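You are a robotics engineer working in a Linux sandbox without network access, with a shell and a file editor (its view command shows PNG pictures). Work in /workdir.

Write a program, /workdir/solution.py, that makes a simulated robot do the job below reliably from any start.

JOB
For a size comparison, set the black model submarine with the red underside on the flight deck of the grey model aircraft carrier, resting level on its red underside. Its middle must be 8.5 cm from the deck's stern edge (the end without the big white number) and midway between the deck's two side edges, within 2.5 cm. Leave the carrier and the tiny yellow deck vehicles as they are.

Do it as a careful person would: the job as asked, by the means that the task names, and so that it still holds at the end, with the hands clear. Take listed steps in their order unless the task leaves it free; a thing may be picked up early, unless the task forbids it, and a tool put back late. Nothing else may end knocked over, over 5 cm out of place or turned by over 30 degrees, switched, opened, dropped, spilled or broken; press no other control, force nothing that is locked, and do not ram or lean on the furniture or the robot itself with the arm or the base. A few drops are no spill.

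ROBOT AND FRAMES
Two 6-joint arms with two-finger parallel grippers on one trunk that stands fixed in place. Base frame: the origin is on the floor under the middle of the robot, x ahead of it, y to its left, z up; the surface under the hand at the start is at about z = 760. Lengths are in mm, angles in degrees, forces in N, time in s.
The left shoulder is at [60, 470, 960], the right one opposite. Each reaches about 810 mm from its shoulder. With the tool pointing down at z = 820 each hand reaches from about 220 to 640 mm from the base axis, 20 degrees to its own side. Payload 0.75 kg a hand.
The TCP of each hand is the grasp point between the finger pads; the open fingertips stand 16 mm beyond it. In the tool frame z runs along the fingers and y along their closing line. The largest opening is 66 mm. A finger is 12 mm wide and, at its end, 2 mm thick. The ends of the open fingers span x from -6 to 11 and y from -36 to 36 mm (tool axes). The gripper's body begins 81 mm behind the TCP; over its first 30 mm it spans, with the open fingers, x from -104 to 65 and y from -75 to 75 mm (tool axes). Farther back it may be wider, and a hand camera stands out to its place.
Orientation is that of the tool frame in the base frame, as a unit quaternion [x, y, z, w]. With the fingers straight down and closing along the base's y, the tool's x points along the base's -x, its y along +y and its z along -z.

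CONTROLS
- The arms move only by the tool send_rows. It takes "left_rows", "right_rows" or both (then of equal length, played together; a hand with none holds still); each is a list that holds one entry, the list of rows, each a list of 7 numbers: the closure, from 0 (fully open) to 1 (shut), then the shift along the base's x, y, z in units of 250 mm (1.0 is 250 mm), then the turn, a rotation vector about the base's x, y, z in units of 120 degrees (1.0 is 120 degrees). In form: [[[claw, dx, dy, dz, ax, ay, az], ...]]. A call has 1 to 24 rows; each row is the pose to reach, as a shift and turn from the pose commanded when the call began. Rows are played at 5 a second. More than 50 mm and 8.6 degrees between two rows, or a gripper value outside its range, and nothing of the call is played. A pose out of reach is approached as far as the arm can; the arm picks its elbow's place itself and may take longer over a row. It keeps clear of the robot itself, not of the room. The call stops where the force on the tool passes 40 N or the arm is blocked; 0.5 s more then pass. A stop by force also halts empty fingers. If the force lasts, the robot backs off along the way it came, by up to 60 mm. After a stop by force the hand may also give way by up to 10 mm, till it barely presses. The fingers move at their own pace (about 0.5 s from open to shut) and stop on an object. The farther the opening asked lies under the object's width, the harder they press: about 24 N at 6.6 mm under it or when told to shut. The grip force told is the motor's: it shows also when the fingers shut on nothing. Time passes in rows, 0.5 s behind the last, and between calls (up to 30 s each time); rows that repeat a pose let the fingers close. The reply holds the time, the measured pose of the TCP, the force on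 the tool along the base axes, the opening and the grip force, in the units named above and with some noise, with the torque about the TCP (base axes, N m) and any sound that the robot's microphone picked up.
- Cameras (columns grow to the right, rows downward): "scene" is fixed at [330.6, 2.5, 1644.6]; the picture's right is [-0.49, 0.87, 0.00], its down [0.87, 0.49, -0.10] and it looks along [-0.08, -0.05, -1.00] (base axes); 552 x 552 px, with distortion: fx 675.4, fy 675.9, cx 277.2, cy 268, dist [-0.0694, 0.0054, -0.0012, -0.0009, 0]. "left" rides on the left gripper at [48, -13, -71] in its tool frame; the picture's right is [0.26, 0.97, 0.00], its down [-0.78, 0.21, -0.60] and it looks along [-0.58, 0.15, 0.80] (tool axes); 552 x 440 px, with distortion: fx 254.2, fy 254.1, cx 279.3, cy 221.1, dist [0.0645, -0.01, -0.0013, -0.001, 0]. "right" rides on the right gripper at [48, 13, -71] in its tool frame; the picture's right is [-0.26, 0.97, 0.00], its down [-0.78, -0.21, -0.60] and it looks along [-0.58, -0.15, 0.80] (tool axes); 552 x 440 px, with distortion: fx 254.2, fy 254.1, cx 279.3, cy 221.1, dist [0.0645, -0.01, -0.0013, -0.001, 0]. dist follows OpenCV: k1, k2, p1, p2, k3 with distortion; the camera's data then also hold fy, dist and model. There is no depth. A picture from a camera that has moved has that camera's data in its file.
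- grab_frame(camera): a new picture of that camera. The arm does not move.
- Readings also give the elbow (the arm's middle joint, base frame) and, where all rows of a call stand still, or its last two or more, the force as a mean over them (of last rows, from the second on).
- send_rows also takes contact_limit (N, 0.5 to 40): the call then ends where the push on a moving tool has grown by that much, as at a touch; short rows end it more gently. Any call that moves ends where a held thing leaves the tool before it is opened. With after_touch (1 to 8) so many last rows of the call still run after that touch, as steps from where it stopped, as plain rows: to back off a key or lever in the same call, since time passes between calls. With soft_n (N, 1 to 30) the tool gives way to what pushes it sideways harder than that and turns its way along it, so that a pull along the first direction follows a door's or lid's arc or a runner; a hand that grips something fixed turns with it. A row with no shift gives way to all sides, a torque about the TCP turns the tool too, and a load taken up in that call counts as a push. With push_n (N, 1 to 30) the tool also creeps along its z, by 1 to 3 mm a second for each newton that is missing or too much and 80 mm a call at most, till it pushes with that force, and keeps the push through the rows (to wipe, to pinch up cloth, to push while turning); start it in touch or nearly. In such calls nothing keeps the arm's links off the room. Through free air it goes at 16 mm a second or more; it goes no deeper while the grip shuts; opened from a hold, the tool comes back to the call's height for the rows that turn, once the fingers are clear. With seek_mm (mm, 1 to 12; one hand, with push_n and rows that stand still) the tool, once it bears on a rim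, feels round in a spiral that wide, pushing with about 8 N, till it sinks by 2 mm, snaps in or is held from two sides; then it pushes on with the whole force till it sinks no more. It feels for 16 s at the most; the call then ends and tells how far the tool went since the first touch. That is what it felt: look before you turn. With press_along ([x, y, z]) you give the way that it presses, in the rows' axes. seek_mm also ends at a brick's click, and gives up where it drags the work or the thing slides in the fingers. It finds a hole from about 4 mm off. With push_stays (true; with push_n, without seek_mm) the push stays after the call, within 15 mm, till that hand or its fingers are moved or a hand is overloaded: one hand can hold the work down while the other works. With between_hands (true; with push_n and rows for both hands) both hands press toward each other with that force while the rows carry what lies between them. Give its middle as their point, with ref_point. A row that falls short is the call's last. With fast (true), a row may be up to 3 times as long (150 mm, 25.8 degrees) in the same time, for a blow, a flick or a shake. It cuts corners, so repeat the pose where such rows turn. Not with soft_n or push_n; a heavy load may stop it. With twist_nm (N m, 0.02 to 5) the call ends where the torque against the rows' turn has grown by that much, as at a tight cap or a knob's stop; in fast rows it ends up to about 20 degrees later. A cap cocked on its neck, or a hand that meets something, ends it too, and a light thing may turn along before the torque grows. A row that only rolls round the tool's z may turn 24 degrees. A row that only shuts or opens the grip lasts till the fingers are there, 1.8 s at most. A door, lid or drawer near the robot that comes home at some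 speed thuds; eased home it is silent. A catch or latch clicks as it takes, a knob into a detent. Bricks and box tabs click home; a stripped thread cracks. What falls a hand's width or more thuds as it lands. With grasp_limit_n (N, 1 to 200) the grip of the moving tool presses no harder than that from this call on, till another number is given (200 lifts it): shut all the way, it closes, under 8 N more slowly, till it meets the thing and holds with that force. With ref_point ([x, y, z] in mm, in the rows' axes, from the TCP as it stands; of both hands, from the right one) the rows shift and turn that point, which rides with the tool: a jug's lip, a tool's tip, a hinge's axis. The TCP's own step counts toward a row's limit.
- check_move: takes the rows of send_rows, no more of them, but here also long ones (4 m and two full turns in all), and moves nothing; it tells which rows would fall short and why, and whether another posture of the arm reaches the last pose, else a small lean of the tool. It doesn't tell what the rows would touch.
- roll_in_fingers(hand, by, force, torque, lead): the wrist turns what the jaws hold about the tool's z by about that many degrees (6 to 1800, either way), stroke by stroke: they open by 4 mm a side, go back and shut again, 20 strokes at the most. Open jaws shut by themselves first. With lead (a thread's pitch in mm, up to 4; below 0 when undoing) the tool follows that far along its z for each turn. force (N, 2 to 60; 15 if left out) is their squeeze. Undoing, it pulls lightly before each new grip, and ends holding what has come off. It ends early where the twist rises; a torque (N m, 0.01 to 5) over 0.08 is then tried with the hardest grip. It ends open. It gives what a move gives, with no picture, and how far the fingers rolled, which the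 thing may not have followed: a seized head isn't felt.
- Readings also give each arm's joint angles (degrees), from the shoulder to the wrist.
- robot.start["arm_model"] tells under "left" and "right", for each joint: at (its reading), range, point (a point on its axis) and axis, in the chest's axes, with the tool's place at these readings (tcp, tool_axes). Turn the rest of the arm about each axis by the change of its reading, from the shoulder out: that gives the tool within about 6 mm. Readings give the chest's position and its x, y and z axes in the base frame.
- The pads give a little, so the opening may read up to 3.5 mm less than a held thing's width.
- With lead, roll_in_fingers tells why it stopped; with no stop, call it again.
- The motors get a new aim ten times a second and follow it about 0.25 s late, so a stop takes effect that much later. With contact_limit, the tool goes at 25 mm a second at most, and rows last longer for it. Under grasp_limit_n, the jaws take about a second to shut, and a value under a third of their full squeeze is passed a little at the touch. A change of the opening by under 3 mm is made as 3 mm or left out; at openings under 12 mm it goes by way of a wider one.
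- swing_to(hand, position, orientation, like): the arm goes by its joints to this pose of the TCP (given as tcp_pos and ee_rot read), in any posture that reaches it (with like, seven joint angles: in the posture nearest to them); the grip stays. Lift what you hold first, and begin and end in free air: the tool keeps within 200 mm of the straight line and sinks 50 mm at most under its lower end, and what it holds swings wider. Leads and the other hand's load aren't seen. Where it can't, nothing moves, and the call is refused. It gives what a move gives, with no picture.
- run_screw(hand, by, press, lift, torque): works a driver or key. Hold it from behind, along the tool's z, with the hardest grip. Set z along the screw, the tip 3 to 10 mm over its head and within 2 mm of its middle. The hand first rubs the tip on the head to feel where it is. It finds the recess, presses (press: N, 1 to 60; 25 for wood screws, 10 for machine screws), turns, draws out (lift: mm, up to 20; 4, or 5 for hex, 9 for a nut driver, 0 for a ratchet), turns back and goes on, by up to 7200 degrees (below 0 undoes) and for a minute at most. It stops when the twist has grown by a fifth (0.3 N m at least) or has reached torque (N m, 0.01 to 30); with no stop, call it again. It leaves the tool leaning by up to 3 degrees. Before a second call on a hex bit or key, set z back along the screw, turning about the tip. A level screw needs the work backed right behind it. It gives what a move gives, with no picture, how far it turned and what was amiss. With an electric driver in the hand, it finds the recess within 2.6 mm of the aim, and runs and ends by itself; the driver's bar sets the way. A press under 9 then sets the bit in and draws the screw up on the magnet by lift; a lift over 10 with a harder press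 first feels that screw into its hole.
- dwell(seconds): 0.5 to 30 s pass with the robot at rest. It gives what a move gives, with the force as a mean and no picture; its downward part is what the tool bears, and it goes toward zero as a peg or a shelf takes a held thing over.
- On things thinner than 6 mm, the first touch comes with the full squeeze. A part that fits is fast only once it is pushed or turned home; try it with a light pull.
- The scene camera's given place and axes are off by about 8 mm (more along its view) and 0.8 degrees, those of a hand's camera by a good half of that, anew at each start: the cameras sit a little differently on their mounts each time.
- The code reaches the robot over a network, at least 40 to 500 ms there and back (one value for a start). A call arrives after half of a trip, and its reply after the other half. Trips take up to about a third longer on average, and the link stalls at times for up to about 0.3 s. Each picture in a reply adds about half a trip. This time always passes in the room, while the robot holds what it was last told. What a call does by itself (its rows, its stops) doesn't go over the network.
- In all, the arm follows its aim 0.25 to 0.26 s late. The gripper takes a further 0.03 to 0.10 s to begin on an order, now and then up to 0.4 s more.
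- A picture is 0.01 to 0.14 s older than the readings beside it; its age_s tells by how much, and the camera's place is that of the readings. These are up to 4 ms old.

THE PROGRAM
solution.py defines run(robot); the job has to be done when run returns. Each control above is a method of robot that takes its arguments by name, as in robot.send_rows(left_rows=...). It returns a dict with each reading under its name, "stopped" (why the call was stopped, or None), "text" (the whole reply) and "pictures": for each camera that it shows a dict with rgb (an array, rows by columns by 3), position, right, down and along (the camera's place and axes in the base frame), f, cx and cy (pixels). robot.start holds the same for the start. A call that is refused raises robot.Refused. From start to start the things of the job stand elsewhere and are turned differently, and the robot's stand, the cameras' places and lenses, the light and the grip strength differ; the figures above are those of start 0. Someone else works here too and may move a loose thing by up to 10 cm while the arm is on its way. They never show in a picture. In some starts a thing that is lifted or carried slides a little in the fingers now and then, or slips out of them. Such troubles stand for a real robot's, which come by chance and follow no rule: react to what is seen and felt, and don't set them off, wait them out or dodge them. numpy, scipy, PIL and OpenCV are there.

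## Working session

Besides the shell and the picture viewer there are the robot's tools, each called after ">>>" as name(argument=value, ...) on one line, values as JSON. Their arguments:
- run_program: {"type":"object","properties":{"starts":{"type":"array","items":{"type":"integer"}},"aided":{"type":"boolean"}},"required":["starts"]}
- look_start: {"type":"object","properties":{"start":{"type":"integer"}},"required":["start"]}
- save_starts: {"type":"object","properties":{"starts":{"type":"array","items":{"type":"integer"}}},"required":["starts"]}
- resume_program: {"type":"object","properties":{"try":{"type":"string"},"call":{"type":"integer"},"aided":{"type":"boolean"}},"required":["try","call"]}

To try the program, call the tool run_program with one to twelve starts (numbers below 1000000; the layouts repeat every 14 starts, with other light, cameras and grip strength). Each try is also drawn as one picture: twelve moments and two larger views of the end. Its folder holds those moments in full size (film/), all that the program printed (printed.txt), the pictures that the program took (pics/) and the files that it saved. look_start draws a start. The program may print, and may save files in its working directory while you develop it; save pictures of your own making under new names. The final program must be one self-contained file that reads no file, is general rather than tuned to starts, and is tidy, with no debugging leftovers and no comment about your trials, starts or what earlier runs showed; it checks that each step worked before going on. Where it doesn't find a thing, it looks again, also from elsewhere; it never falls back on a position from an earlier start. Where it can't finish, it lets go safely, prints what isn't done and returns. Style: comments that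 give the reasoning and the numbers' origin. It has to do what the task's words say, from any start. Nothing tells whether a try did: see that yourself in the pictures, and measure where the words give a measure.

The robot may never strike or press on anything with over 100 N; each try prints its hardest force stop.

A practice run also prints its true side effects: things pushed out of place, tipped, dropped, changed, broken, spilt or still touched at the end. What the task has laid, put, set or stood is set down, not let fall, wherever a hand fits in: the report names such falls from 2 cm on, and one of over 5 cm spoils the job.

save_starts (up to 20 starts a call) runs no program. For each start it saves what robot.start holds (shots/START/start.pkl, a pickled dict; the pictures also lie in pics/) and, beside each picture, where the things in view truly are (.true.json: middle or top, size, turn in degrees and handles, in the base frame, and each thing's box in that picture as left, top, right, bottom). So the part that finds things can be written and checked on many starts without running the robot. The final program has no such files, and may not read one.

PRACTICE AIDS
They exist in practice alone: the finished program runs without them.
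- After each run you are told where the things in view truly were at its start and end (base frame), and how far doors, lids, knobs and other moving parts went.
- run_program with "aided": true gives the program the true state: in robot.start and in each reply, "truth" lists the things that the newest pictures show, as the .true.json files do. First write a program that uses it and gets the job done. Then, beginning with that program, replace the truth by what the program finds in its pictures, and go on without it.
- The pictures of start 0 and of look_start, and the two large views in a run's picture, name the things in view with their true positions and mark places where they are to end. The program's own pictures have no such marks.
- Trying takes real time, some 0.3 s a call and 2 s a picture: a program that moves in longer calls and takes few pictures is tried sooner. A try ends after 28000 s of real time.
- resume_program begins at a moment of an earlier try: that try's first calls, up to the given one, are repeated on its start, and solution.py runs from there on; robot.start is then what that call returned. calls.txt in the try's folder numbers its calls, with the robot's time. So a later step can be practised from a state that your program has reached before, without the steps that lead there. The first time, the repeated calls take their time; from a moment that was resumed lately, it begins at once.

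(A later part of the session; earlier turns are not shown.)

```bash
cd /workdir; cat dev/p1_vision.py
```

```text
"""Set the model submarine on the aft flight deck of the model aircraft carrier.

The arm's readings are off by several millimetres and degrees, while the hull is only 18 mm
thick.  So the scene camera gives rough places only, and every fine move is aimed with the
hand's own camera: the fingertips show where that camera sits, the deck's paint shows how the
hand truly stands, and the submarine's outline shows where it lies, on the table or in the grip.
"""
from functools import lru_cache, partial
from itertools import product

import cv2
import numpy as np
from scipy.optimize import least_squares
from scipy.spatial.transform import Rotation

# ---------------------------------------------------------------------------------------------
# Shapes, in mm, measured on the models from rectified pictures.
# ---------------------------------------------------------------------------------------------
TABLE_Z = 760.0                 # given
BOARD_Z = TABLE_Z + 24.0        # the carrier's wooden display board
DECK_Z = TABLE_Z + 82.0

# Deck frame: x to the bow, y to port, z up.  Its origin is the spot that the job names: 85 mm
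# from the stern edge and midway between the side edges (which lie 51 mm to either side there).
DECK_OUTLINE = [(-87, 30), (-51, 27), (-50, 34), (-21, 35), (-16, 51), (211, 51), (298, 62),
                (310, 19), (424, 5), (474, -5), (475, -36), (411, -49), (339, -49), (294, -85),
                (37, -76), (34, -55), (-49, -45), (-64, -35), (-84, -28)]
DECK_PAINT = [  # (width, middle line) of each white or yellow mark
    (2.8, [(-80.7, 5.0), (45.7, 15.6), (289.1, 56.4)]),
    (2.6, [(-77.4, -1.1), (67.6, 1.2), (292.5, 45.8)]),
    (3.0, [(-62.6, -12.5), (66.1, -13.8), (295.3, 28.8)]),
    (3.0, [(-51.8, -19.0), (64.4, -22.3), (296.4, 23.1)]),
    (3.0, [(40.9, 21.4), (289.1, 62.1)]),
    (3.0, [(92.4, 47.5), (158.2, 42.8)]),
    (4.0, [(293.8, 5.1), (421.8, 3.1)]),
    (4.0, [(295.5, -41.3), (437.5, -30.1)]),
    (3.0, [(-86.6, 29.8), (-83.6, -27.6)]),
    (6.5, [(62.7, -31.0), (71.4, -31.0)]),
    (6.0, [(40.8, 30.8), (53.8, 32.2)])]
ISLAND = ((95, -75, 0), (160, -22, 86))     # box round the tower, masts included

# Submarine frame: x to its bow, z through the sail, the origin in the middle of the hull's axis.
HULL_X = [-65, -55, -45, -35, -25, 50, 56, 62, 67, 71, 73.5, 75]
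HULL_R = [1.5, 5.3, 7.2, 8.5, 8.9, 8.9, 8.6, 7.8, 6.6, 4.6, 2.7, 0.0]
HULL_RADIUS = 9.0
STERN_PLANES = (-63.1, -57.0, 11.9)         # red: aft edge, fore edge, half span
HATCHES = np.array([(-24.2, 0.2, 9.3), (-18.2, 0.2, 9.3), (14.8, 0.2, 9.3)])    # light, on top

# Tool frame: corners of the fingertip on the +y side, with y counted from its gripping face.
TIP_FRONT = np.array([8.0, 0.0, 16.0])
TIP_BACK = np.array([-2.0, 0.0, 16.0])
FINGER_EDGES = [(TIP_FRONT + (4.0, 10.6, -20), TIP_FRONT + (0, 2, 0)), (TIP_FRONT, TIP_BACK),
                (TIP_BACK, TIP_BACK + (-6.9, 1.9, -20))]


# ---------------------------------------------------------------------------------------------
# Geometry.  A pose is a 4 x 4 matrix.
# ---------------------------------------------------------------------------------------------
def pose(place=(0, 0, 0), yaw=0.0, pitch=0.0, roll=0.0):
    """Turned about z by yaw, then about its x by roll, then nose up by pitch (degrees)."""
    T = np.eye(4)
    T[:3, :3] = Rotation.from_euler("ZXY", [yaw, roll, -pitch], degrees=True).as_matrix()
    T[:3, 3] = place
    return T


def nudged(T, shift, turn=(0, 0, 0)):
    """T shifted, and turned about its own origin by a rotation vector (degrees, outer axes)."""
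    out = T.copy()
    out[:3, :3] = Rotation.from_rotvec(turn, degrees=True).as_matrix() @ T[:3, :3]
    out[:3, 3] += shift
    return out


def gap(A, B):
    """The shift and the rotation vector (degrees) that take pose A to pose B, as six numbers."""
    turn = Rotation.from_matrix(B[:3, :3] @ A[:3, :3].T).as_rotvec(degrees=True)
    return np.r_[B[:3, 3] - A[:3, 3], turn]


def apply(T, points):
    return np.asarray(points, float) @ T[:3, :3].T + T[:3, 3]


def heading(T):
    return np.degrees(np.arctan2(T[1, 0], T[0, 0]))


def level(T):
    return pose(T[:3, 3], heading(T))


def between(A, B, share):
    return nudged(A, *np.split(gap(A, B) * share, 2))


def pitch_of(T):
    return np.degrees(np.arcsin(T[2, 0]))


def roll_of(T):
    return np.degrees(np.arctan2(T[2, 1], T[2, 2]))


def unit(v):
    return v / np.linalg.norm(v, axis=-1, keepdims=True)


inv = np.linalg.inv
norm = np.linalg.norm


class Raster:
    """A grid of points on a plane z = 0, for looking at that plane from straight above."""

    def __init__(self, x0, x1, y0, y1, step):
        x, y = np.meshgrid(np.arange(x0, x1, step), np.arange(y0, y1, step))
        self.points = np.stack([x, y, np.zeros_like(x)], -1).astype(float)
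        self.x, self.y, self.step = self.points[..., 0], self.points[..., 1], step

    def polygon(self, corners):
        pixels = (np.array(corners) - self.points[0, 0, :2]) / self.step
        mask = np.zeros(self.x.shape, np.uint8)
        return cv2.fillPoly(mask, [np.round(pixels).astype(np.int32)], 1) > 0


def blur(image, sigma):
    return cv2.GaussianBlur(image.astype(np.float32), (0, 0), sigma)


# ---------------------------------------------------------------------------------------------
# Pictures
# ---------------------------------------------------------------------------------------------
class View:
    """A picture with its lens and the camera's pose (x right, y down, z along the view)."""

    def __init__(self, picture):
        self.rgb = picture["rgb"].astype(np.float32)
        self.focal = np.array([picture["f"], picture.get("fy", picture["f"])])
        self.centre = np.array([picture["cx"], picture["cy"]])
        self.dist = picture.get("dist", np.zeros(5))
        axes = np.array([picture["right"], picture["down"], picture["along"]], float).T
        self.pose = pose(picture["position"])
        self.pose[:3, :3] = Rotation.from_matrix(axes).as_matrix()

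    @property
    def eye(self):
        return self.pose[:3, 3]

    def project(self, points):
        local = (points - self.eye) @ self.pose[:3, :3]
        depth = np.maximum(local[..., 2], 1.0)
        # Far outside the picture the distortion polynomial would fold points back into it.
        x, y = (np.clip(local[..., k] / depth, -1.5, 1.5) for k in (0, 1))
        k1, k2, p1, p2, k3 = self.dist
        r2 = x * x + y * y
        radial = 1 + r2 * (k1 + r2 * (k2 + r2 * k3))
        bent = np.stack([x * radial + 2 * p1 * x * y + p2 * (r2 + 2 * x * x),
                         y * radial + p1 * (r2 + 2 * y * y) + 2 * p2 * x * y], -1)
        return bent * self.focal + self.centre

    def inside(self, pixels, margin=1):
        size = np.array(self.rgb.shape[1::-1])
        return ((pixels >= margin) & (pixels <= size - 1 - margin)).all(-1)

    def black_out(self, points):
        """Paint over the convex hull of these points."""
        cv2.fillConvexPoly(self.rgb, cv2.convexHull(self.project(points).astype(np.int32)), 0)

    def rectify(self, points):
        """The colours seen at a grid of points, and which of the points are in the picture."""
        pixels = self.project(points)
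        return sample(self.rgb, pixels), self.inside(pixels)


def sample(image, pixels):
    return cv2.remap(image, pixels.astype(np.float32), None, cv2.INTER_LINEAR,
                     borderMode=cv2.BORDER_REPLICATE)


def with_normals(view, points, outward):
    """Pixels of outline points, and their outward unit normals in the picture."""
    pixels = view.project(points)
    return pixels, unit(view.project(points + 0.1 * outward) - pixels)


def search_outline(brightness, outline, sigma, weights):
    """The corrections, out of many tried, that lay a dark thing's outline on rising brightness.

    outline(x) gives pixels and outward normals for the corrections x, whose expected sizes are
    sigma.  brightness(pixels) takes a row of pixels for each outline point.
    """
    draws, best = np.random.default_rng(0).normal(size=(20000, len(sigma))), 0 * sigma
    for spread, count, width in ((1.3, 20000, 2.0), (0.4, 4000, 1.5), (0.1, 1000, 1.0)):
        pixels, normals = outline(best * sigma)
        motion = np.stack([outline(best * sigma + step)[0] - pixels for step in np.diag(sigma)], 1)
        line = pixels[:, None] + spread * draws[:count] @ motion
        rise = (brightness(line + width * normals[:, None])
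                - brightness(line - width * normals[:, None]))
        tries = best + spread * draws[:count]
        scores = np.average(np.clip(rise, -0.4, 0.8), 0, weights) - 0.004 * (tries ** 2).sum(1)
        best = tries[scores.argmax()]
    return best * sigma


def fit_outline(view, brightness, outline, sigma, x, least_step, marks=lambda x: []):
    """Refine the corrections x by moving each outline point onto the steepest rise near it.

    marks(x) gives further misses to be made small, in units of their expected error.
    Returns x, and which outline points then lie on an edge and which are in the picture.
    """
    for reach in (3, 2, 2):         # pixels
        pixels, normals = outline(x)
        offsets = np.arange(-reach, reach + 0.1, 0.25)
        line = pixels[:, None] + offsets[:, None] * normals[:, None]
        inner, outer = brightness(line - normals[:, None]), brightness(line + normals[:, None])
        # All that is far brighter than the inside is levelled, or a line on the deck just
        # beside the edge would pass for it.
        ceiling = inner.min(1, keepdims=True) + 2
        rise = np.minimum(outer, ceiling) - np.minimum(inner, ceiling)
        best = (rise * (1 - 0.4 * (offsets / reach) ** 2)).argmax(1)
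        edge = line[np.arange(len(line)), best]
        seen = view.inside(pixels, 3)
        found = seen & (rise[np.arange(len(line)), best] > least_step)

        def misses(x):
            return ((outline(x)[0] - edge) * normals).sum(1)

        def residuals(x):
            # A Cauchy loss on the edges alone: strays count little, the prior stays quadratic.
            miss = misses(x)[found] / (0.25 * reach)
            return np.r_[np.sign(miss) * np.sqrt(np.log1p(miss ** 2)), marks(x), x / sigma]

        x = least_squares(residuals, x, x_scale=np.minimum(sigma, 10), max_nfev=12).x
    return x, found & (abs(misses(x)) < 1.2), seen


# ------------------------------------------- the deck ----------------------------------------
class DeckPlan(Raster):
    """The deck's paint, drawn from the stern up to x = bow_end."""

    def __init__(self, bow_end, step):
        super().__init__(-100, bow_end, -90, 70, step)
        self.paint = np.zeros(self.x.shape, np.float32)
        for width, corners in DECK_PAINT:
            for a, b in zip(np.array(corners[:-1]), np.array(corners[1:])):
                t = unit(b - a)
                along = (self.points[..., :2] - a) @ t
                across = (self.points[..., :2] - a) @ (-t[1], t[0])
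                cover = (np.clip((width / 2 - abs(across)) / step + 0.5, 0, 1)
                         * np.clip(np.minimum(along, norm(b - a) - along) / step + 0.7, 0, 1))
                self.paint = np.maximum(self.paint, cover.astype(np.float32))
        (x0, _, _), (x1, y1, _) = ISLAND
        island = (self.x > x0) & (self.x < x1) & (self.y < y1)
        self.flat = self.polygon(DECK_OUTLINE) & ~island
        # Zero on average, so that a surface that is bright all over scores nothing.
        self.pattern = (blur(self.paint, 1.5 / step) - blur(self.paint, 5 / step)) * self.flat


AFT_DECK = DeckPlan(220, 1.0)       # as much as a hand's camera sees
WHOLE_DECK = DeckPlan(480, 1.0)
ROUGH_DECK = DeckPlan(300, 2.0)


def painted(view, points, step):
    """Thin bright marks (0 to 1) at a grid of points, the level round them, and what is seen."""
    colours, seen = view.rectify(points)
    red = np.ascontiguousarray(colours[..., 0])     # white and yellow both stand out in red
    size = int(9 / step) | 1                        # wider than any mark
    ground = cv2.morphologyEx(red, cv2.MORPH_OPEN, np.ones((size, size), np.uint8))
    full = np.minimum(0.7 * ground + 15, np.maximum(255 - ground, 30))
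    return np.clip((red - ground) / full, 0, 1) * seen, ground, seen


def search_deck(view, plan, guess, span, turns):
    """Best match of the paint for each turn, within span of the guess; the best ones first."""
    area = Raster(-100 - span, plan.x.max() + span + 1, -90 - span, 70 + span, plan.step)
    matches = []
    for turn in turns:
        turned = guess @ pose(yaw=turn)
        marks = painted(view, apply(turned, area.points), plan.step)[0]
        scores = cv2.matchTemplate(blur(marks, 1 / plan.step), plan.pattern, cv2.TM_CCORR)
        _, score, _, (i, j) = cv2.minMaxLoc(scores)
        matches.append((score, turned @ pose((i * plan.step - span, j * plan.step - span, 0))))
    return [match for _, match in sorted(matches, key=lambda m: -m[0])]


def fit_deck(view, plan, guess, shift_sigma, turn_sigma):
    """Align the paint with the picture in all six axes, turning about the camera.

    Returns the deck's pose as this camera sees it, the correlation, and the area used (mm2).
    """
    prior = np.repeat([shift_sigma, np.radians(turn_sigma)], 3) ** -2.0
    in_camera = inv(view.pose) @ guess
    x = np.zeros(6)
    for sigma in [3.0] * 6 + [2.0] * 6 + [1.2] * 6:
        deck = nudged(view.pose, x[:3], np.degrees(x[3:])) @ in_camera
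        points = apply(deck, plan.points)
        marks, ground, seen = painted(view, points, plan.step)
        if (seen & plan.flat).sum() < 2000:
            return deck, 0.0, 0
        # Fingers, arms and the submarine are much darker than the deck; so is the floor astern.
        lit = (ground > 0.55 * np.percentile(ground[seen & plan.flat], 70)) | (plan.x < -78)
        use = (cv2.erode((seen & lit).astype(np.uint8), np.ones((5, 5))) > 0) & plan.flat
        cover = blur(use, sigma) + 1e-3
        image, model = blur(marks * use, sigma) / cover, blur(plan.paint * use, sigma) / cover
        if use.sum() < 2000 or min(model[use].std(), image[use].std()) < 0.01:
            return deck, 0.0, 0
        gain, bias = np.polyfit(model[use], image[use], 1)
        miss = image[use] - gain * model[use] - bias
        # How the model's brightness along each ray changes as the deck moves in space.
        rays, up = points[use] - view.eye, deck[:3, 2]
        slope = np.stack(np.gradient(model)[::-1], -1)[use] @ deck[:3, :2].T
        slope -= np.outer((slope * rays).sum(1) / (rays @ up), up)
        J = -gain * np.c_[slope, np.cross(rays, slope)]
        # Blurred samples are not independent: about 4 pi sigma^2 of them count as one.
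        noise = max(1.5 * miss.std(), 0.02)
        weighted = J.T / (noise ** 2 + miss ** 2) / (4 * np.pi * sigma ** 2)
        x += np.linalg.solve(weighted @ J + np.diag(prior), weighted @ miss - prior * x)
    return deck, np.corrcoef(model[use], image[use])[0, 1], int(use.sum())


def find_deck(view, turn_sigma=0.8, last=None):
    """The deck's pose: near its last one, else at any place and turn before the robot; or None.

    turn_sigma is the camera's error, by default as stated for the scene camera.
    """
    if last is None:
        rough = search_deck(view, ROUGH_DECK, pose((450, 0, DECK_Z)), 560, range(0, 360, 3))[:3]
    starts = [search_deck(view, AFT_DECK, guess, 12, (-2, -1, 0, 1, 2))[0]
              for guess in (rough if last is None else [last])]
    deck, match, area = max((fit_deck(view, WHOLE_DECK, start, 8.0, turn_sigma)
                             for start in starts), key=lambda fit: fit[1])
    view.match = (round(float(match), 2), area)  #DBG
    if match < 0.6 or area < 12000:
        return None if last is None else find_deck(view, turn_sigma)
    # The deck's height is known better than its distance from the camera.
    ray = deck[:3, 3] - view.eye
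    return pose(view.eye + ray * (DECK_Z - view.eye[2]) / ray[2], heading(deck))


def deck_in_hand_view(view, guess, span, turn_sigma, plan=AFT_DECK):
    """The deck's pose as a hand's camera sees it, within span of the guess, or None."""
    turns = np.linspace(-1, 1, 11) * (4 if span < 30 else 10 if span < 100 else 15)
    starts = search_deck(view, plan, guess, span, turns)[:3]
    deck, match, area = max((fit_deck(view, plan, start, 3 * turn_sigma + 2, turn_sigma)
                             for start in starts), key=lambda fit: fit[1])
    view.match = (round(float(match), 2), area)  #DBG
    return deck if match > 0.75 and area > 3000 else None


# ----------------------------------------- the fingers ---------------------------------------
def camera_shift(view, opening):
    """How far a hand's camera sits from its stated place (view in the tool frame), or None."""
    t = np.linspace(0.15, 0.85, 10)[:, None]
    points = np.concatenate([a + t * (b - a) for a, b in FINGER_EDGES]) + (0, opening / 2, 0)
    ways = np.repeat([unit(b - a) for a, b in FINGER_EDGES], len(t), 0)
    points, ways = np.r_[points, points * (1, -1, 1)], np.r_[ways, -ways * (1, -1, 1)]
    outward = np.cross(unit(points - view.eye), ways)
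    brightness = partial(sample, blur(2 * np.log(view.rgb.mean(2) + 15), 0.8))

    def outline(x):
        return with_normals(view, points - x, outward)

    sigma = np.full(3, 6.0)         # a little over the stated error
    x = search_outline(brightness, outline, sigma, None)
    x, on_edge, _ = fit_outline(view, brightness, outline, sigma, x, 0.16)
    return x if on_edge.reshape(2, -1).mean(1).min() > 0.55 else None


# ---------------------------------------- the submarine --------------------------------------
def redness(rgb):
    """About 0.45 on the red paint, 0 on anything grey and under 0.15 on wood."""
    r, g, b = np.moveaxis(rgb, -1, 0)
    return (r - 2 * g + b) / (r + g + b + 30)


def lightness(rgb):
    """Falls by 1.5 or more from wood or deck to either hull colour, little between the two."""
    return np.log(rgb + 8) @ np.float32([1.0, 1.5, -0.5])


def yellowness(rgb):
    """About 0.5 on wood, -0.2 on the deck and 0 on either hull colour, in light or shade."""
    return np.log((rgb[..., 1] + 8) / (rgb[..., 2] + 8))


def search_sub(view, frame, area, turns):
    """Best (score, pose) of a dark hull with red stern planes on the plane z = 0 of frame."""
    colours, seen = view.rectify(apply(frame, area.points))
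    red = np.clip((redness(colours) - 0.12) / 0.2, 0, 1) * seen
    # Against wood the hull is told by its lack of colour, against the grey deck by its darkness.
    warmth = (colours[..., 0] - colours[..., 2]) / (colours[..., 0] + colours[..., 2] + 10)
    grey = np.clip((0.25 - warmth) / 0.15, 0, 1) * np.clip((190 - colours[..., 1]) / 60, 0, 1)
    disc = cv2.getStructuringElement(cv2.MORPH_ELLIPSE, (int(30 / area.step) | 1,) * 2)
    dark = np.clip(cv2.morphologyEx(lightness(colours), cv2.MORPH_BLACKHAT, disc) - 0.3, 0, 1)
    hulls = [np.maximum(hull, red) * seen for hull in (grey, dark)]

    def mean_over(image, part, rim):
        kernel = part / part.sum() - rim / rim.sum()
        return np.maximum(cv2.filter2D(image.astype(np.float32), -1, kernel.astype(np.float32),
                                       borderType=cv2.BORDER_CONSTANT), 0)

    half = area.step * np.ceil(85 / area.step)
    stamp = Raster(-half, half + 0.1, -half, half + 0.1, area.step).points
    aft, fore, span = STERN_PLANES
    best = (0.0, frame)
    for turn in turns:
        x, y, _ = np.moveaxis(apply(pose(yaw=-turn), stamp), -1, 0)
        out = np.hypot(y, np.maximum(x - 75, 0)) - np.interp(x, HULL_X, HULL_R)
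        body, rim = (out < -1) & (x > fore), (out > 2) & (out < 9) & (x > fore + 5)
        planes = (x > aft - 1) & (x < fore + 1) & (abs(y) > 4) & (abs(y) < span)
        astern = (x > aft - 14) & (x < aft - 5) & (abs(y) < span)
        scores = (np.maximum(*(mean_over(hull, body, rim) for hull in hulls))
                  * np.sqrt(mean_over(red, planes, astern)))
        j, i = np.unravel_index(scores.argmax(), scores.shape)
        if scores[j, i] > best[0]:
            best = (scores[j, i], frame @ pose(area.points[j, i], turn))
    return best


def sub_outline(view, sub):
    """Pixels and outward normals: 34 along each flank up to the bow, 9 round each stern plane."""
    x = np.r_[np.arange(-50.0, 56, 4), 58, 62, 65, 68, 70.5, 72.5, 74]
    radius = np.interp(x, HULL_X, HULL_R)
    taper = np.interp(x - 0.5, HULL_X, HULL_R) - np.interp(x + 0.5, HULL_X, HULL_R)
    eye = apply(inv(sub), view.eye)
    toward = unit(eye * (0, 1, 1))
    # On each cross section, the two points where the line of sight grazes the hull.
    sine = np.clip((radius - taper * (eye[0] - x)) / norm(eye[1:]), -0.95, 0.95)[:, None]
    points, outward = [], []
    for side in (1, -1):
        radial = sine * toward + side * np.sqrt(1 - sine ** 2) * np.cross((1, 0, 0), toward)
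        points.append(np.outer(x, (1, 0, 0)) + radius[:, None] * radial)
        outward.append(radial + np.outer(taper, (1, 0, 0)))
    aft, fore, span = STERN_PLANES
    for side, k in product((1, -1), (-1.5, 0, 1.5)):
        points.append([(aft, side * (9 + k), 0), (fore, side * (9 + k), 0),
                       ((aft + fore) / 2 + k, side * span, 0)])
        outward.append([(-1, 0, 0), (1, 0, 0), (0, side, 0)])
    points, outward = np.concatenate(points), unit(np.concatenate(outward))
    return with_normals(view, apply(sub, points), outward @ sub[:3, :3].T)


def hull_skin(view, sub, x):
    """The hull's visible side unrolled: its colours, its points, and the roll of each row."""
    eye = apply(inv(sub), view.eye)
    rolls = np.degrees(np.arctan2(-eye[1], eye[2])) + np.arange(-66, 66.1, 1.5)
    x, angle = np.meshgrid(x, np.radians(rolls))
    radius = np.interp(x, HULL_X, HULL_R)
    points = apply(sub, np.stack([x, -radius * np.sin(angle), radius * np.cos(angle)], -1))
    return view.rectify(points)[0], points, rolls


def find_hatches(view, sub):
    """The hatches that show, their pixels and the roll that they tell; or None.

    Two of the three will do, as one may lie in a glint or behind a finger.
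    """
    x = np.arange(-40, 30, 0.25)
    colours, points, rolls = hull_skin(view, sub, x)
    # Glints run along the hull, so only what is short that way counts: a hatch is 3 mm wide.
    green = blur(np.log(colours[..., 1] + 15), 1.5)
    spots = cv2.morphologyEx(green, cv2.MORPH_TOPHAT, np.ones((1, 19), np.uint8))
    strength = blur(spots, 3) - blur(spots, 9)
    shift, scale = np.meshgrid(np.arange(-11, 11, 0.25), np.arange(0.92, 1.085, 0.01))
    columns = np.searchsorted(x, shift.reshape(-1, 1) + scale.reshape(-1, 1) * HATCHES[:, 0])
    each = strength[:, columns]
    row, best = np.unravel_index((np.median(each, -1) + each.mean(-1)).argmax(), each.shape[:2])
    shown = each[row, best] > 0.04
    if shown.sum() < 2 or each[row, best].sum() < 0.15:
        return None
    centres = []
    for column in columns[best][shown]:
        window = np.s_[max(row - 9, 0):row + 10, max(column - 9, 0):column + 10]
        peak = spots[window].max()
        weight = np.clip(spots[window] - 0.3 * peak, 0, 0.3 * peak)
        centres.append(np.average(points[window].reshape(-1, 3), 0, weight.ravel()))
    return HATCHES[shown], view.project(np.array(centres)), rolls[row]


def fit_sub(view, guess, sigma):
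    """Refine the submarine's pose; sigma for its x, y, z, yaw and pitch, whatever its roll.

    Returns the pose, the share of the outline in the picture that lies on edges, and how many
    hatches were seen.  Without them the roll is the guess's and the distance is rough.
    """
    def unrolled(T):
        return pose(T[:3, 3], heading(T), pitch_of(T))

    def moved(x):
        return start @ pose(x[:3], x[3], x[4]) @ pose(roll=x[5])

    def outline(x):
        return sub_outline(view, moved(x))

    def brightness(pixels):
        return np.r_[sample(unlike, pixels[:68]), sample(unred, pixels[68:])]

    # In shadow, wood and deck are as dark as the hull, but they keep their yellow or blue tint.
    cast = np.median(yellowness(hull_skin(view, guess, np.arange(-40.0, 50))[0]))
    tint = abs(blur(yellowness(view.rgb), 0.7) - np.clip(cast, -0.1, 0.1))
    unlike, unred = blur(lightness(view.rgb) + 2 * tint, 0.7), blur(-4 * redness(view.rgb), 0.7)
    start, roll, fits = unrolled(guess), np.r_[np.zeros(5), roll_of(guess)], []
    # Hull and shadow together pass for a nearer hull, so also search with the distance held.
    for free in (0.1, 1.0):
        x = roll + search_outline(brightness, lambda x: outline(roll + x),
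                                  np.r_[sigma, 0] * (1, 1, free, 1, free, 0),
                                  np.repeat([1, 2], [68, 18]))
        x, on_edge, seen = fit_outline(view, brightness, outline, np.r_[sigma, 1000], x, 0.25,
                                       lambda x: x[5] - roll[5])
        hatches, pixels, x[5] = find_hatches(view, unrolled(moved(x))) or ([], [], x[5])
        if len(hatches):
            x, on_edge, seen = fit_outline(
                view, brightness, outline, np.r_[sigma, 1000], x, 0.25,
                lambda x: (view.project(apply(moved(x), hatches)) - pixels).ravel() / 0.25)
        fits.append((moved(x), on_edge.sum() / max(seen.sum(), 30), len(hatches)))
    return max(fits, key=lambda fit: fit[1] + 0.1 * fit[2])
```

```bash
cd /workdir; cat dev/p2_arm.py dev/p3_plan.py
```

```text
# ---------------------------------------------------------------------------------------------
# The arm
# ---------------------------------------------------------------------------------------------
FULL_OPENING = 66.0
JOINTS = [0, 1, 3, 4, 5, 6]     # the third of the seven readings belongs to no joint
# Friction, as command minus reading in degrees: a moving joint trails by PLAY, which at the
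# shoulder makes 25 mm of height after a reversal; a joint at rest sticks up to STICTION.
PLAY = np.array([0.18, 1.1, 0.5, 0.1, 0.15, 0.1])
STICTION = np.array([0.2, 1.1, 0.55, 1.0, 0.6, 0.6])
# Likely errors of the joint readings (degrees): most of the stated 2 to 6 arise in the wrist.
OFFSET_SIGMA = np.array([1.0, 1.0, 1.0, 3.0, 3.0, 3.0])
WRIST = 200.0                   # from the TCP back to the wrist's centre
# From the shoulder to the wrist.  At 606 the elbow is straight; the nearer to that, the more the
# joints' friction reads as a force on the tool, until it trips the 40 N stop.
WRIST_REACH, EASY_REACH = 592.0, 565.0


class Trouble(Exception):
    """A step did not work out; the message says which."""


class Hand:
    """One arm with its gripper and camera.  Poses are the true ones, as far as they are known."""

    def __init__(self, link, side):
        self.link, self.side = link, side
        start = link.robot.start
        model = start["arm_model"][side]
        chest = pose(start["chest position"])
        chest[:3, :3] = np.array(start["chest axes"]).T
        self.home = np.array(model["at"])[JOINTS]
        self.limits = np.array(model["range"])[JOINTS].T
        self.pivots = apply(chest, np.array(model["point"])[JOINTS])
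        self.axes = unit(np.array(model["axis"])[JOINTS] @ chest[:3, :3].T)
        tool = pose(model["tcp"])
        tool[:3, :3] = Rotation.from_matrix(np.array(model["tool_axes"]).T).as_matrix()
        self.home_pose = chest @ tool
        self.shoulder = self.pivots[1]
        self.stated_mount = inv(self.read_pose) @ View(start["pictures"][side]).pose
        self.mount = self.stated_mount  # the camera's pose in the tool frame
        self.offsets = np.zeros(6)      # true joint angles minus their readings
        self.aim = self.joints          # the joints' command, as far as it can be followed
        self.closure = 0.0

    def reading(self, name):
        return np.array(self.link.last[f"{self.side}_{name}"], float)

    @property
    def read_pose(self):
        T = pose(self.reading("tcp_pos"))
        T[:3, :3] = Rotation.from_quat(self.reading("ee_rot")).as_matrix()
        return T

    @property
    def joints(self):
        return self.reading("joint angles")[JOINTS]

    @property
    def opening(self):
        return float(self.reading("grip_width"))

    @property
    def holding(self):
        """Told to shut, yet open by about the hull's 18 mm."""
        return self.closure == 1 and 12 < self.opening < 26

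    def frozen(self):
        """The tool's true pose at the present readings, as a function of the joints' offsets."""
        q = self.joints
        rest = inv(self.forward(q)[0]) @ self.read_pose
        return lambda offsets: self.forward(q + offsets)[0] @ rest

    @property
    def pose(self):
        return self.frozen()(self.offsets)

    def forward(self, q):
        """The tool's pose at joint angles q, and its Jacobian (mm and degrees per degree)."""
        turns = Rotation.from_rotvec(self.axes * (q - self.home)[:, None], degrees=True)
        T, axes, pivots = np.eye(4), [], []
        for turn, axis, pivot in zip(turns.as_matrix(), self.axes, self.pivots):
            axes.append(T[:3, :3] @ axis)
            pivots.append(apply(T, pivot))
            joint = np.eye(4)
            joint[:3, :3], joint[:3, 3] = turn, pivot - turn @ pivot
            T = T @ joint
        T = T @ self.home_pose
        return T, np.c_[np.radians(np.cross(axes, T[:3, 3] - pivots)), axes].T

    def stretch(self, T):
        return norm(apply(T, (0, 0, -WRIST)) - self.shoulder)

    def inverse(self, target, q):
        """The joint angles near q at which the model's tool is at target, or None."""
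        for _ in range(40):
            T, J = self.forward(q)
            miss = gap(T, target)
            if abs(miss).max() < 0.01:
                return q
            step = np.linalg.solve(J.T @ J + 1e-4 * np.eye(6), J.T @ miss)
            q = q + step * min(1.0, 20 / abs(step).max())
        return None

    def solve(self, target, margin=0.0):
        """Joint readings that put the tool truly at target, or None.

        The elbow is up and the wrist bent down, as at the start, so that no move between two
        solutions passes the straight wrist, where the forearm would have to spin.
        """
        if self.stretch(target) > WRIST_REACH + 7:
            return None
        way = apply(target, (0, 0, -WRIST)) - self.shoulder
        home_way = apply(self.home_pose, (0, 0, -WRIST)) - self.shoulder
        bearing = np.degrees(np.arctan2(way[1], way[0]) - np.arctan2(home_way[1], home_way[0]))
        q = np.array([self.home[0] + bearing * self.axes[0, 2], 35.0, 70.0, 0.0, 60.0, 0.0])
        q[5] = -heading(inv(self.forward(q)[0]) @ target)
        if (q := self.inverse(target, q)) is None:
            return None
        if q[4] < 0:
            q += (0, 0, 0, 180, -2 * q[4], 180)
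        q = (q - self.offsets + 180) % 360 - 180
        within = (q > self.limits[0] + margin).all() and (q < self.limits[1] - margin).all()
        return q if within and q[2] > 15 and q[4] > 3 * margin and abs(q[3]) < 110 else None

    def drawn_in(self, T, reach=EASY_REACH):
        """T, moved level towards the shoulder as far as it takes to come within that reach."""
        way = apply(T, (0, 0, -WRIST)) - self.shoulder
        out = norm(way[:2]) - np.sqrt(reach ** 2 - way[2] ** 2)
        return nudged(T, -max(out, 0) * unit(way * (1, 1, 0)))

    def play(self, path, aim, **options):
        """Lead the command along these poses of the model, which end at the joint angles aim.

        Returns why the move was stopped, or None.
        """
        path, before, stopped = [self.forward(self.aim)[0], *path], self.joints, None
        while len(path) > 1 and not stopped:
            steps = [gap(path[0], T) for T in path[1:21]]
            rows = [[self.closure, *(step[:3] / 250), *(step[3:] / 120)] for step in steps]
            self.link.last = self.link.robot.send_rows(
                **{f"{self.side}_rows": [np.array(rows).tolist()]}, **options)
            path, stopped = path[20:], self.link.last["stopped"]
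        moved = self.joints - before
        lead = np.where(abs(moved) > 1, PLAY * np.sign(moved),
                        np.clip(aim - self.joints, -STICTION, STICTION))
        self.aim = self.joints + (0 if stopped else lead)   # a stop puts it where the tool is
        return stopped

    def command(self, aim):
        """Set the command to these joint angles close by."""
        return self.play([self.forward(aim)[0]] * 3, aim)

    def move(self, target, speed=120.0, by_joints=False, **options):
        """One go at target (speed in mm/s), in a straight line or with the joints turning evenly.

        The command leads by the play that each joint has to cross, so that small moves and
        reversals arrive too.  Returns why the move was stopped, or None.
        """
        q0, q1 = self.joints, self.solve(target)
        if q1 is None:
            raise Trouble(f"the {self.side} hand cannot reach {target[:3, 3].round()}")
        q1 = q1 + self.solve_bias()
        way = np.sign(q1 - q0) * (abs(q1 - q0) > 0.08)
        # Four fifths only: falling short is made good by the next go, overshooting is not.
        lead, now = PLAY * way * np.where(abs(q1 - q0) > 1, 1.0, 0.8), (self.aim - q0).clip(-PLAY, PLAY)
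        lead = np.where((lead - now) * way > 0, lead, now)
        # The first row takes up the play, so that the joints then set off together.
        first, last = q0 + 0.8 * lead + 0.2 * now, q1 + lead
        begin, end = self.forward(first)[0], self.forward(last)[0]
        whole = gap(begin, end)
        # Rows last 0.2 s and may differ by 50 mm and 8.6 degrees.
        count = int(np.ceil(max(norm(whole[:3]) / (0.2 * speed), norm(whole[3:]) / 6, 1)))
        if by_joints:
            count = max(count, int(np.ceil(abs(q1 - q0).max() / 3)))
            path = [self.forward(q)[0] for q in np.linspace(first, last, count + 1)]
        else:
            path = [between(begin, end, k / count) for k in range(count + 1)]
        return self.play(path + [end, end], last, **options)    # two more rows to settle

    def solve_bias(self):
        """The readings' rounding and the model's error here, so that moves are purely relative."""
        T, J = self.forward(self.joints)
        return np.linalg.solve(J.T @ J + 0.01 * np.eye(6), J.T @ gap(self.read_pose, T))

    def go(self, target, tolerance=6.0, **options):
        """Move through free air until the TCP is within tolerance (mm) of target."""
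        stops, holding = 0, self.holding
        for _ in range(4):
            stopped = self.move(target, **options)
            self.link.note('   go', self.side, target[:3, 3].round(), 'miss', gap(self.pose, target).round(1), stopped, self.reading('contact_force'), self.joints, self.opening)  #DBG
            if holding and not self.holding:
                raise Trouble("the submarine slipped out of the fingers")
            if stopped:
                # On a stretched arm friction alone can read 40 N, so one more slow go is fair.
                stops, options["speed"] = stops + 1, 30
                if stops > 1:
                    raise Trouble(f"the {self.side} hand was stopped: {stopped}")
            elif norm(gap(self.pose, target)[:3]) < tolerance:
                return
        if norm(gap(self.pose, target)[:3]) > tolerance + 10:
            raise Trouble(f"the {self.side} hand does not get to {target[:3, 3].round()}")

    def lower(self, distance, up):
        """Go on down by that much, in ever smaller steps: the joints stick and slip by 1 mm."""
        bottom, sent = self.pose[2, 3] - distance, 0.0
        # Something in the way is pressed by no more than 8 mm of command, some 6 N.
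        while (left := self.pose[2, 3] - bottom) > 0.5 and sent < distance + 8:
            step = max(0.65 * left, 1.0)
            sent += step
            target = nudged(self.forward(self.aim)[0], -step * up / up[2])
            aim = self.inverse(target, self.aim)
            if aim is None or self.command(aim):
                break
        self.link.note('   lower', distance, 'left', self.pose[2, 3] - bottom, 'sent', sent, 'lead', self.aim - self.joints)  #DBG
        # While the command leads, the arm creeps on after it at up to 0.3 mm/s.
        self.command(self.joints)
        self.link.note('   relaxed', self.pose[2, 3] - bottom)  #DBG

    def centre_on(self, point):
        """Swing the middle between the fingers onto that point, by the wrist alone.

        It sticks and then jumps by 1 or 2 mm, so this goes on till it happens to land well.
        Moving fingers shake it loose; they do so at each go, lest it jump as they shut.
        """
        wrist, closure = pose((0, 0, -WRIST)), self.closure
        for go in range(10):
            miss = apply(inv(self.pose), point)[1]
            self.link.note('   miss', miss)  #DBG
            if go and abs(miss) < 0.25 + 0.05 * go:
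                break
            self.closure = closure + (4 / FULL_OPENING if go % 2 == 0 else 0)
            swing = pose(roll=-np.degrees(miss * (1 + 0.1 * go) / WRIST))
            target = self.forward(self.joints)[0] @ wrist @ swing @ inv(wrist)
            self.command(self.inverse(target, self.joints))

    def set_opening(self, width, seconds=0.8, **options):
        """Open or shut the fingers evenly over that time."""
        begin = 1 - self.opening / FULL_OPENING
        self.closure = float(np.clip(1 - width / FULL_OPENING, 0, 1))
        closures = np.linspace(begin, self.closure, max(round(seconds / 0.2), 1) + 1)[1:]
        rows = [[float(np.clip(c, 0, 1)), 0, 0, 0, 0, 0, 0] for c in [*closures, self.closure]]
        self.link.last = self.link.robot.send_rows(**{f"{self.side}_rows": [rows]}, **options)
        self.link.note('   opening', width, self.opening, self.reading('gripper_force'), self.link.last['stopped'])  #DBG

    def calibrate(self, sightings, rough):
        """Fit the joints' offsets so that all sightings show one level deck; returns its pose.

        A sighting is (frozen pose of the tool, the deck's pose in the camera's frame).  rough is
        the deck's pose by the scene camera, whose stated error is 8 mm and 0.8 degrees.
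        """
        def decks(offsets):
            return [tool(offsets) @ self.mount @ seen for tool, seen in sightings]

        def residuals(x):
            deck = pose((*x[6:8], DECK_Z + x[8]), x[9])
            misses = [gap(np.eye(4), inv(deck) @ seen) / (1, 1, 1.5, 3, 1.5, 0.5)
                      for seen in decks(x[:6])]
            misses += [gap(rough, deck) / (10, 10, 5, 1, 1, 1), x[:6] / OFFSET_SIGMA]
            return np.concatenate(misses)

        first = decks(self.offsets)[0]
        x = least_squares(residuals, np.r_[self.offsets, first[:2, 3], 0, heading(first)],
                          loss="soft_l1", f_scale=2.0).x
        self.offsets = x[:6]
        self.link.note('offsets', x[:6], 'z', x[8], 'rough', gap(rough, decks(x[:6])[-1]), *[gap(np.eye(4), inv(pose((*x[6:8], DECK_Z + x[8]), x[9])) @ d) for d in decks(x[:6])])  #DBG
        return level(min(zip(sightings, decks(self.offsets)), key=lambda s: norm(s[0][1][:3, 3]))[1])

    def look(self):
        """A picture, with the camera placed by what is known of the arm and the mount."""
        self.link.last = self.link.robot.dwell(seconds=0.5)     # the arm creeps on after a move
        view = self.link.picture(self.side)
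        view.pose = self.pose @ self.mount
        self.link.log[-1].update(pose=view.pose, tool=self.pose, offsets=self.offsets, job={k: getattr(self.link.job, k, None) for k in ('deck', 'sub', 'held')})  #DBG
        return view


class Link:
    """The robot and its newest readings."""

    def __init__(self, robot):
        self.robot, self.last = robot, robot.start
        self.log = []; self.notes = open('notes.txt', 'w'); self.truth = robot.start.get('truth')  #DBG

    def picture(self, camera):
        reply = self.robot.grab_frame(camera=camera)  #DBG
        if not self.log: self.note('KEYS', list(reply), list(self.last))  #DBG
        self.truth = reply.get('truth'); self.log.append(dict(tag=camera + ' %.0f' % self.last['t'], cam=camera, pic=reply['pictures'][camera], truth=self.truth, read={k: v for k, v in self.last.items() if k not in ('pictures', 'text', 'arm_model')}))  #DBG
        self.note('PIC', len(self.log) - 1, camera, [(o.get('centre', o.get('top')), o['yaw'], o.get('tilt')) for o in (self.truth or []) if o['name'] in ('model submarine', 'aft flight deck')])  #DBG
        return View(reply['pictures'][camera])  #DBG
        return View(self.robot.grab_frame(camera=camera)["pictures"][camera])

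    def note(self, *a):  #DBG
        with np.printoptions(suppress=True, precision=1, floatmode='fixed', linewidth=200): print('%5.1f' % self.last['t'], *[round(float(x), 2) if isinstance(x, (float, np.floating)) else x for x in a], file=self.notes, flush=True)  #DBG


# ---------------------------------------------------------------------------------------------
# Choosing a grasp
# ---------------------------------------------------------------------------------------------
# What the gripper has to keep off, as boxes in the deck frame.
OBSTACLES = np.array([
    ((-114, -119, -90), (522, 93, BOARD_Z - DECK_Z)),       # display board, plus 1.5 mm
    ((-88, -58, -90), (35, 55, 0)),                         # hull and deck: aft,
    ((35, -86, -90), (330, 90, 0)),                         # amidships,
    ((330, -62, -90), (478, 25, 0)),                        # bow
    ((-8, -58, 0), (8, -43, 12)),                           # gun mount on the starboard edge
    ((305, -82, 0), (330, -62, 45)),                        # radar mast
    ((160, -10, 0), (275, 25, 22)),                         # the yellow vehicles
    ISLAND], float)
TRAVEL_Z = DECK_Z + 125.0       # the tips pass the island's masts by 20 mm and more
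# The tip's lowest corner; felt on the table, it reaches 1.8 mm farther than it looks.
TIP = TIP_BACK + (0, 0, 1.8)
RELEASE = 30.0                  # the opening that leaves 6 mm to either side of the hull
SUB_SKIN = np.array([(x, y, z) for x in range(-75, 76, 25) for y in (-12, 12) for z in (-9, 9)])


def gripper_points(opening):
    """Points on the gripper's skin (tool frame), from side views of it."""
    def block(near, far, rows):
        # Each end is (x0, x1, y0, y1, z); both sides of the tool are filled.
        layers = np.linspace(near, far, rows)
        return [(x, side * y, z) for x0, x1, y0, y1, z in layers for side in (1, -1)
                for x in np.linspace(x0, x1, 3) for y in np.linspace(y0, y1, 3)]

    w = opening / 2
    return np.array(block((-2, 8, w, w + 2, TIP[2]), (-28, 24, w, w + 28, -56), 19)     # fingers
                    + block((-33, 18, 0, 77, -80), (-33, 18, 0, 77, -108), 3)           # rail
                    + block((35, 63, 0, 24, -70), (35, 63, 0, 24, -95), 2)              # camera
                    + block((-104, -62, 0, 23, -95), (-118, -62, 0, 23, -135), 3)       # bracket
                    + block((-38, 38, 0, 38, -125), (-38, 38, 0, 38, -235), 4))         # wrist


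def distances(points, deck):
    """From each point to the carrier or the table; below zero inside."""
    points = apply(inv(deck), points)[:, None]
    outside = np.maximum(OBSTACLES[:, 0] - points, points - OBSTACLES[:, 1])
    distance = (norm(np.maximum(outside, 0), axis=-1) + np.minimum(outside.max(-1), 0)).min(1)
    return np.minimum(distance, points[:, 0, 2] + DECK_Z - TABLE_Z)


def clearance(tool, opening, deck):
    """The gripper's least gap, after allowing 3 degrees of error about the tips."""
    local = gripper_points(opening)
    return (distances(apply(tool, local), deck) - 0.05 * (TIP[2] - local[:, 2])).min()


def tip_gap(sub):
    """How far the tips stay above what a hull that lies there rests on.

    The carrier stands loose and is light: a fingertip that touches the deck as it opens drags the
    stern along.  So there the tips stay clear by three times the error of the height.
    """
    return 3.5 if sub[2, 3] > DECK_Z - 20 else 1.0


def grip_depth(lean, opening, sub):
    """How far the tips (2 mm thick) may pass the axis of a hull that lies there."""
    room = HULL_RADIUS - tip_gap(sub)
    return (room - (opening / 2 + 2) * np.sin(np.radians(abs(lean)))) / np.cos(np.radians(lean))


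class Stance:
    """The fingers close across the hull; the hand slants along it by pitch and across by lean.

    The camera looks 36 degrees off the fingers, so with a pitch near that it looks straight down
    on hull and deck.  Slanting also brings the wrist up to 130 mm nearer to the shoulder, without
    which a far carrier is out of reach.  `turn` says which end of the hull the camera is over
    and `along` where the hull is taken: astern of the sail, which begins 27 mm before the middle.
    The tips pass the hull's axis by `depth`.
    """

    def __init__(self, hand, turn, pitch, along, lean, opening, depth):
        self.hand, self.turn, self.lean, self.opening = hand, turn, lean, opening
        self.depth, self.up = depth, pose(roll=lean)[:3, 2]
        slant = pose(roll=lean) @ pose(yaw=turn, pitch=pitch) @ pose(roll=180)
        self.tool = nudged(slant, (along, 0, 0) - (depth + apply(slant, TIP) @ self.up) * self.up)
        self.text = f"{hand.side} turn {turn} pitch {pitch} along {along} lean {lean} open {opening} depth {depth:.1f}"  #DBG

    def over(self, sub, height):
        """The tool's pose that much above its last, coming down in the plane of its fingers."""
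        tool, up = level(sub) @ self.tool, level(sub)[:3, :3] @ self.up
        # The lowest 25 mm are straight; above them the arm need not stretch any farther.
        reach = max(self.hand.stretch(nudged(tool, 25 * up)), self.hand.stretch(tool), EASY_REACH)
        return self.hand.drawn_in(nudged(tool, up * height / up[2]), reach)

    def rate(self, sub, deck):
        """(cost, joints) with the hull there; None if the way down is obstructed or too far."""
        stretch, top = self.hand.stretch(level(sub) @ self.tool), TRAVEL_Z - sub[2, 3]
        if stretch > WRIST_REACH:
            return None
        room = np.inf
        for height in np.arange(0, top, 20):
            room = min(room, clearance(self.over(sub, height + 3), self.opening, deck))
            if room < 0:
                return None
        joints = self.hand.solve(self.over(sub, 0), margin=3.0)
        if joints is None or self.hand.solve(self.over(sub, top), margin=3.0) is None:
            return None
        # A nearly straight elbow or wrist is twitchy.
        return 0.7 * max(stretch - EASY_REACH, 0) + max(25 - joints[4], 0), joints


def plan_move(hands, sub, goals, deck):
    """The cheapest (stance at the submarine, stance at the goal, goal), or None.

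    goals are (extra cost, pose).  A cost of 1 is about as bad as a degree of lean at the goal.
    The two leans may differ, as the round hull can be rolled by their difference when taken.
    """
    places = [sub] + [goal for _, goal in goals]

    @lru_cache(None)
    def rate(place, posture, lean, opening):
        return Stance(*posture, lean, opening, 3.0).rate(places[place], deck)

    choices, leans = [], range(-20, 21, 5)
    for place, lean, end_lean, opening in product(range(1, len(places)), leans, leans, (40, 34, 28)):
        depth = grip_depth(lean, opening, sub)
        # A depth of 3 is three times its error; the hull's fins let it roll by 25 degrees.
        if depth > 3 and abs(end_lean) <= 15 and abs(lean - end_lean) <= 15:
            # Where the lower tip wants a shallower grip than is safe, the hull drops a little.
            depth = min(depth, max(grip_depth(end_lean, RELEASE, places[place]) + 1, 4.0), 6.5)
            cost = (goals[place - 1][0] + abs(end_lean) + 0.3 * abs(lean) + 6.5 - depth
                    + 0.2 * abs(lean - end_lean - roll_of(sub)) + 0.3 * (40 - opening))
            choices += [(cost + 0.3 * abs(posture[2] - 30) + 0.2 * abs(posture[3] - 4),
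                         place, posture, lean, end_lean, opening, depth)
                        for posture in product(hands, (0, 180), (0, 10, 20, 25, 30, 35, 40, 45),
                                               (16, 4, -8, -20))]
    best, least = None, np.inf
    for cost, place, posture, lean, end_lean, opening, depth in sorted(choices, key=lambda c: c[0]):
        if cost >= least:
            break
        last = rate(place, posture, end_lean, RELEASE)
        first = last and rate(0, posture, lean, opening)
        if first:
            # A long turn of a joint swings the load about.
            cost += first[0] + last[0] + 0.1 * max(abs(last[1] - first[1]).max() - 60, 0)
            if cost < least:
                best, least = (Stance(*posture, lean, opening, depth),
                               Stance(*posture, end_lean, RELEASE, depth), places[place]), cost
    return best


def is_free(hand, route, held, deck):
    """Whether gripper and submarine can follow these poses in straight lines."""
    joints = hand.solve(route[0])
    for begin, end in zip(route, route[1:]):
        way = gap(begin, end)
        for share in np.linspace(0, 1, int(max(norm(way[:3]) / 12, norm(way[3:]) / 5)) + 2):
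            tool = between(begin, end, share)
            joints, before = hand.solve(tool), joints
            if (joints is None or before is None or abs(joints - before).max() > 25
                    or clearance(tool, 2 * HULL_RADIUS, deck) < 0
                    or distances(apply(tool @ held, SUB_SKIN), deck).min() < 5):
                return False
    return True


def plan_route(pick, place, sub, goal, held, deck):
    """The lowest free route from just above sub to just above goal; None if there is none.

    A hull that slips should not fall far, nor off the table, nor among the deck's vehicles.  So
    it goes low along the table to abeam of the goal, and only there rises and crosses the board.
    """
    def abeam(y, z):
        # Here the hull still lies along the ship, so that its ends keep off the board.
        along = pose((aim[0, 3], y, aim[2, 3] + z), 180 * round(heading(aim) / 180))
        return place.hand.drawn_in(level(deck @ along) @ place.tool, WRIST_REACH)

    start, y, aim = pick.over(sub, 20), (inv(deck) @ sub)[1, 3], inv(deck) @ goal
    climb = sub[2, 3] - goal[2, 3]
    routes = [[]] if abs(climb) < 10 else []
    for lift in (30, 60, 90):
        if climb < -10:
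            routes += [[abeam(side, climb + 20), abeam(side, lift), place.over(goal, lift)]
                       for side in (-155, -170)]
        top = max(climb, 0) + lift
        routes.append([pick.over(sub, top - climb), abeam(y, top), place.over(goal, top)])
    for route in routes:
        route = [start, *route, place.over(goal, 30)]
        if is_free(pick.hand, route, held, deck):
            return route
    return None
```

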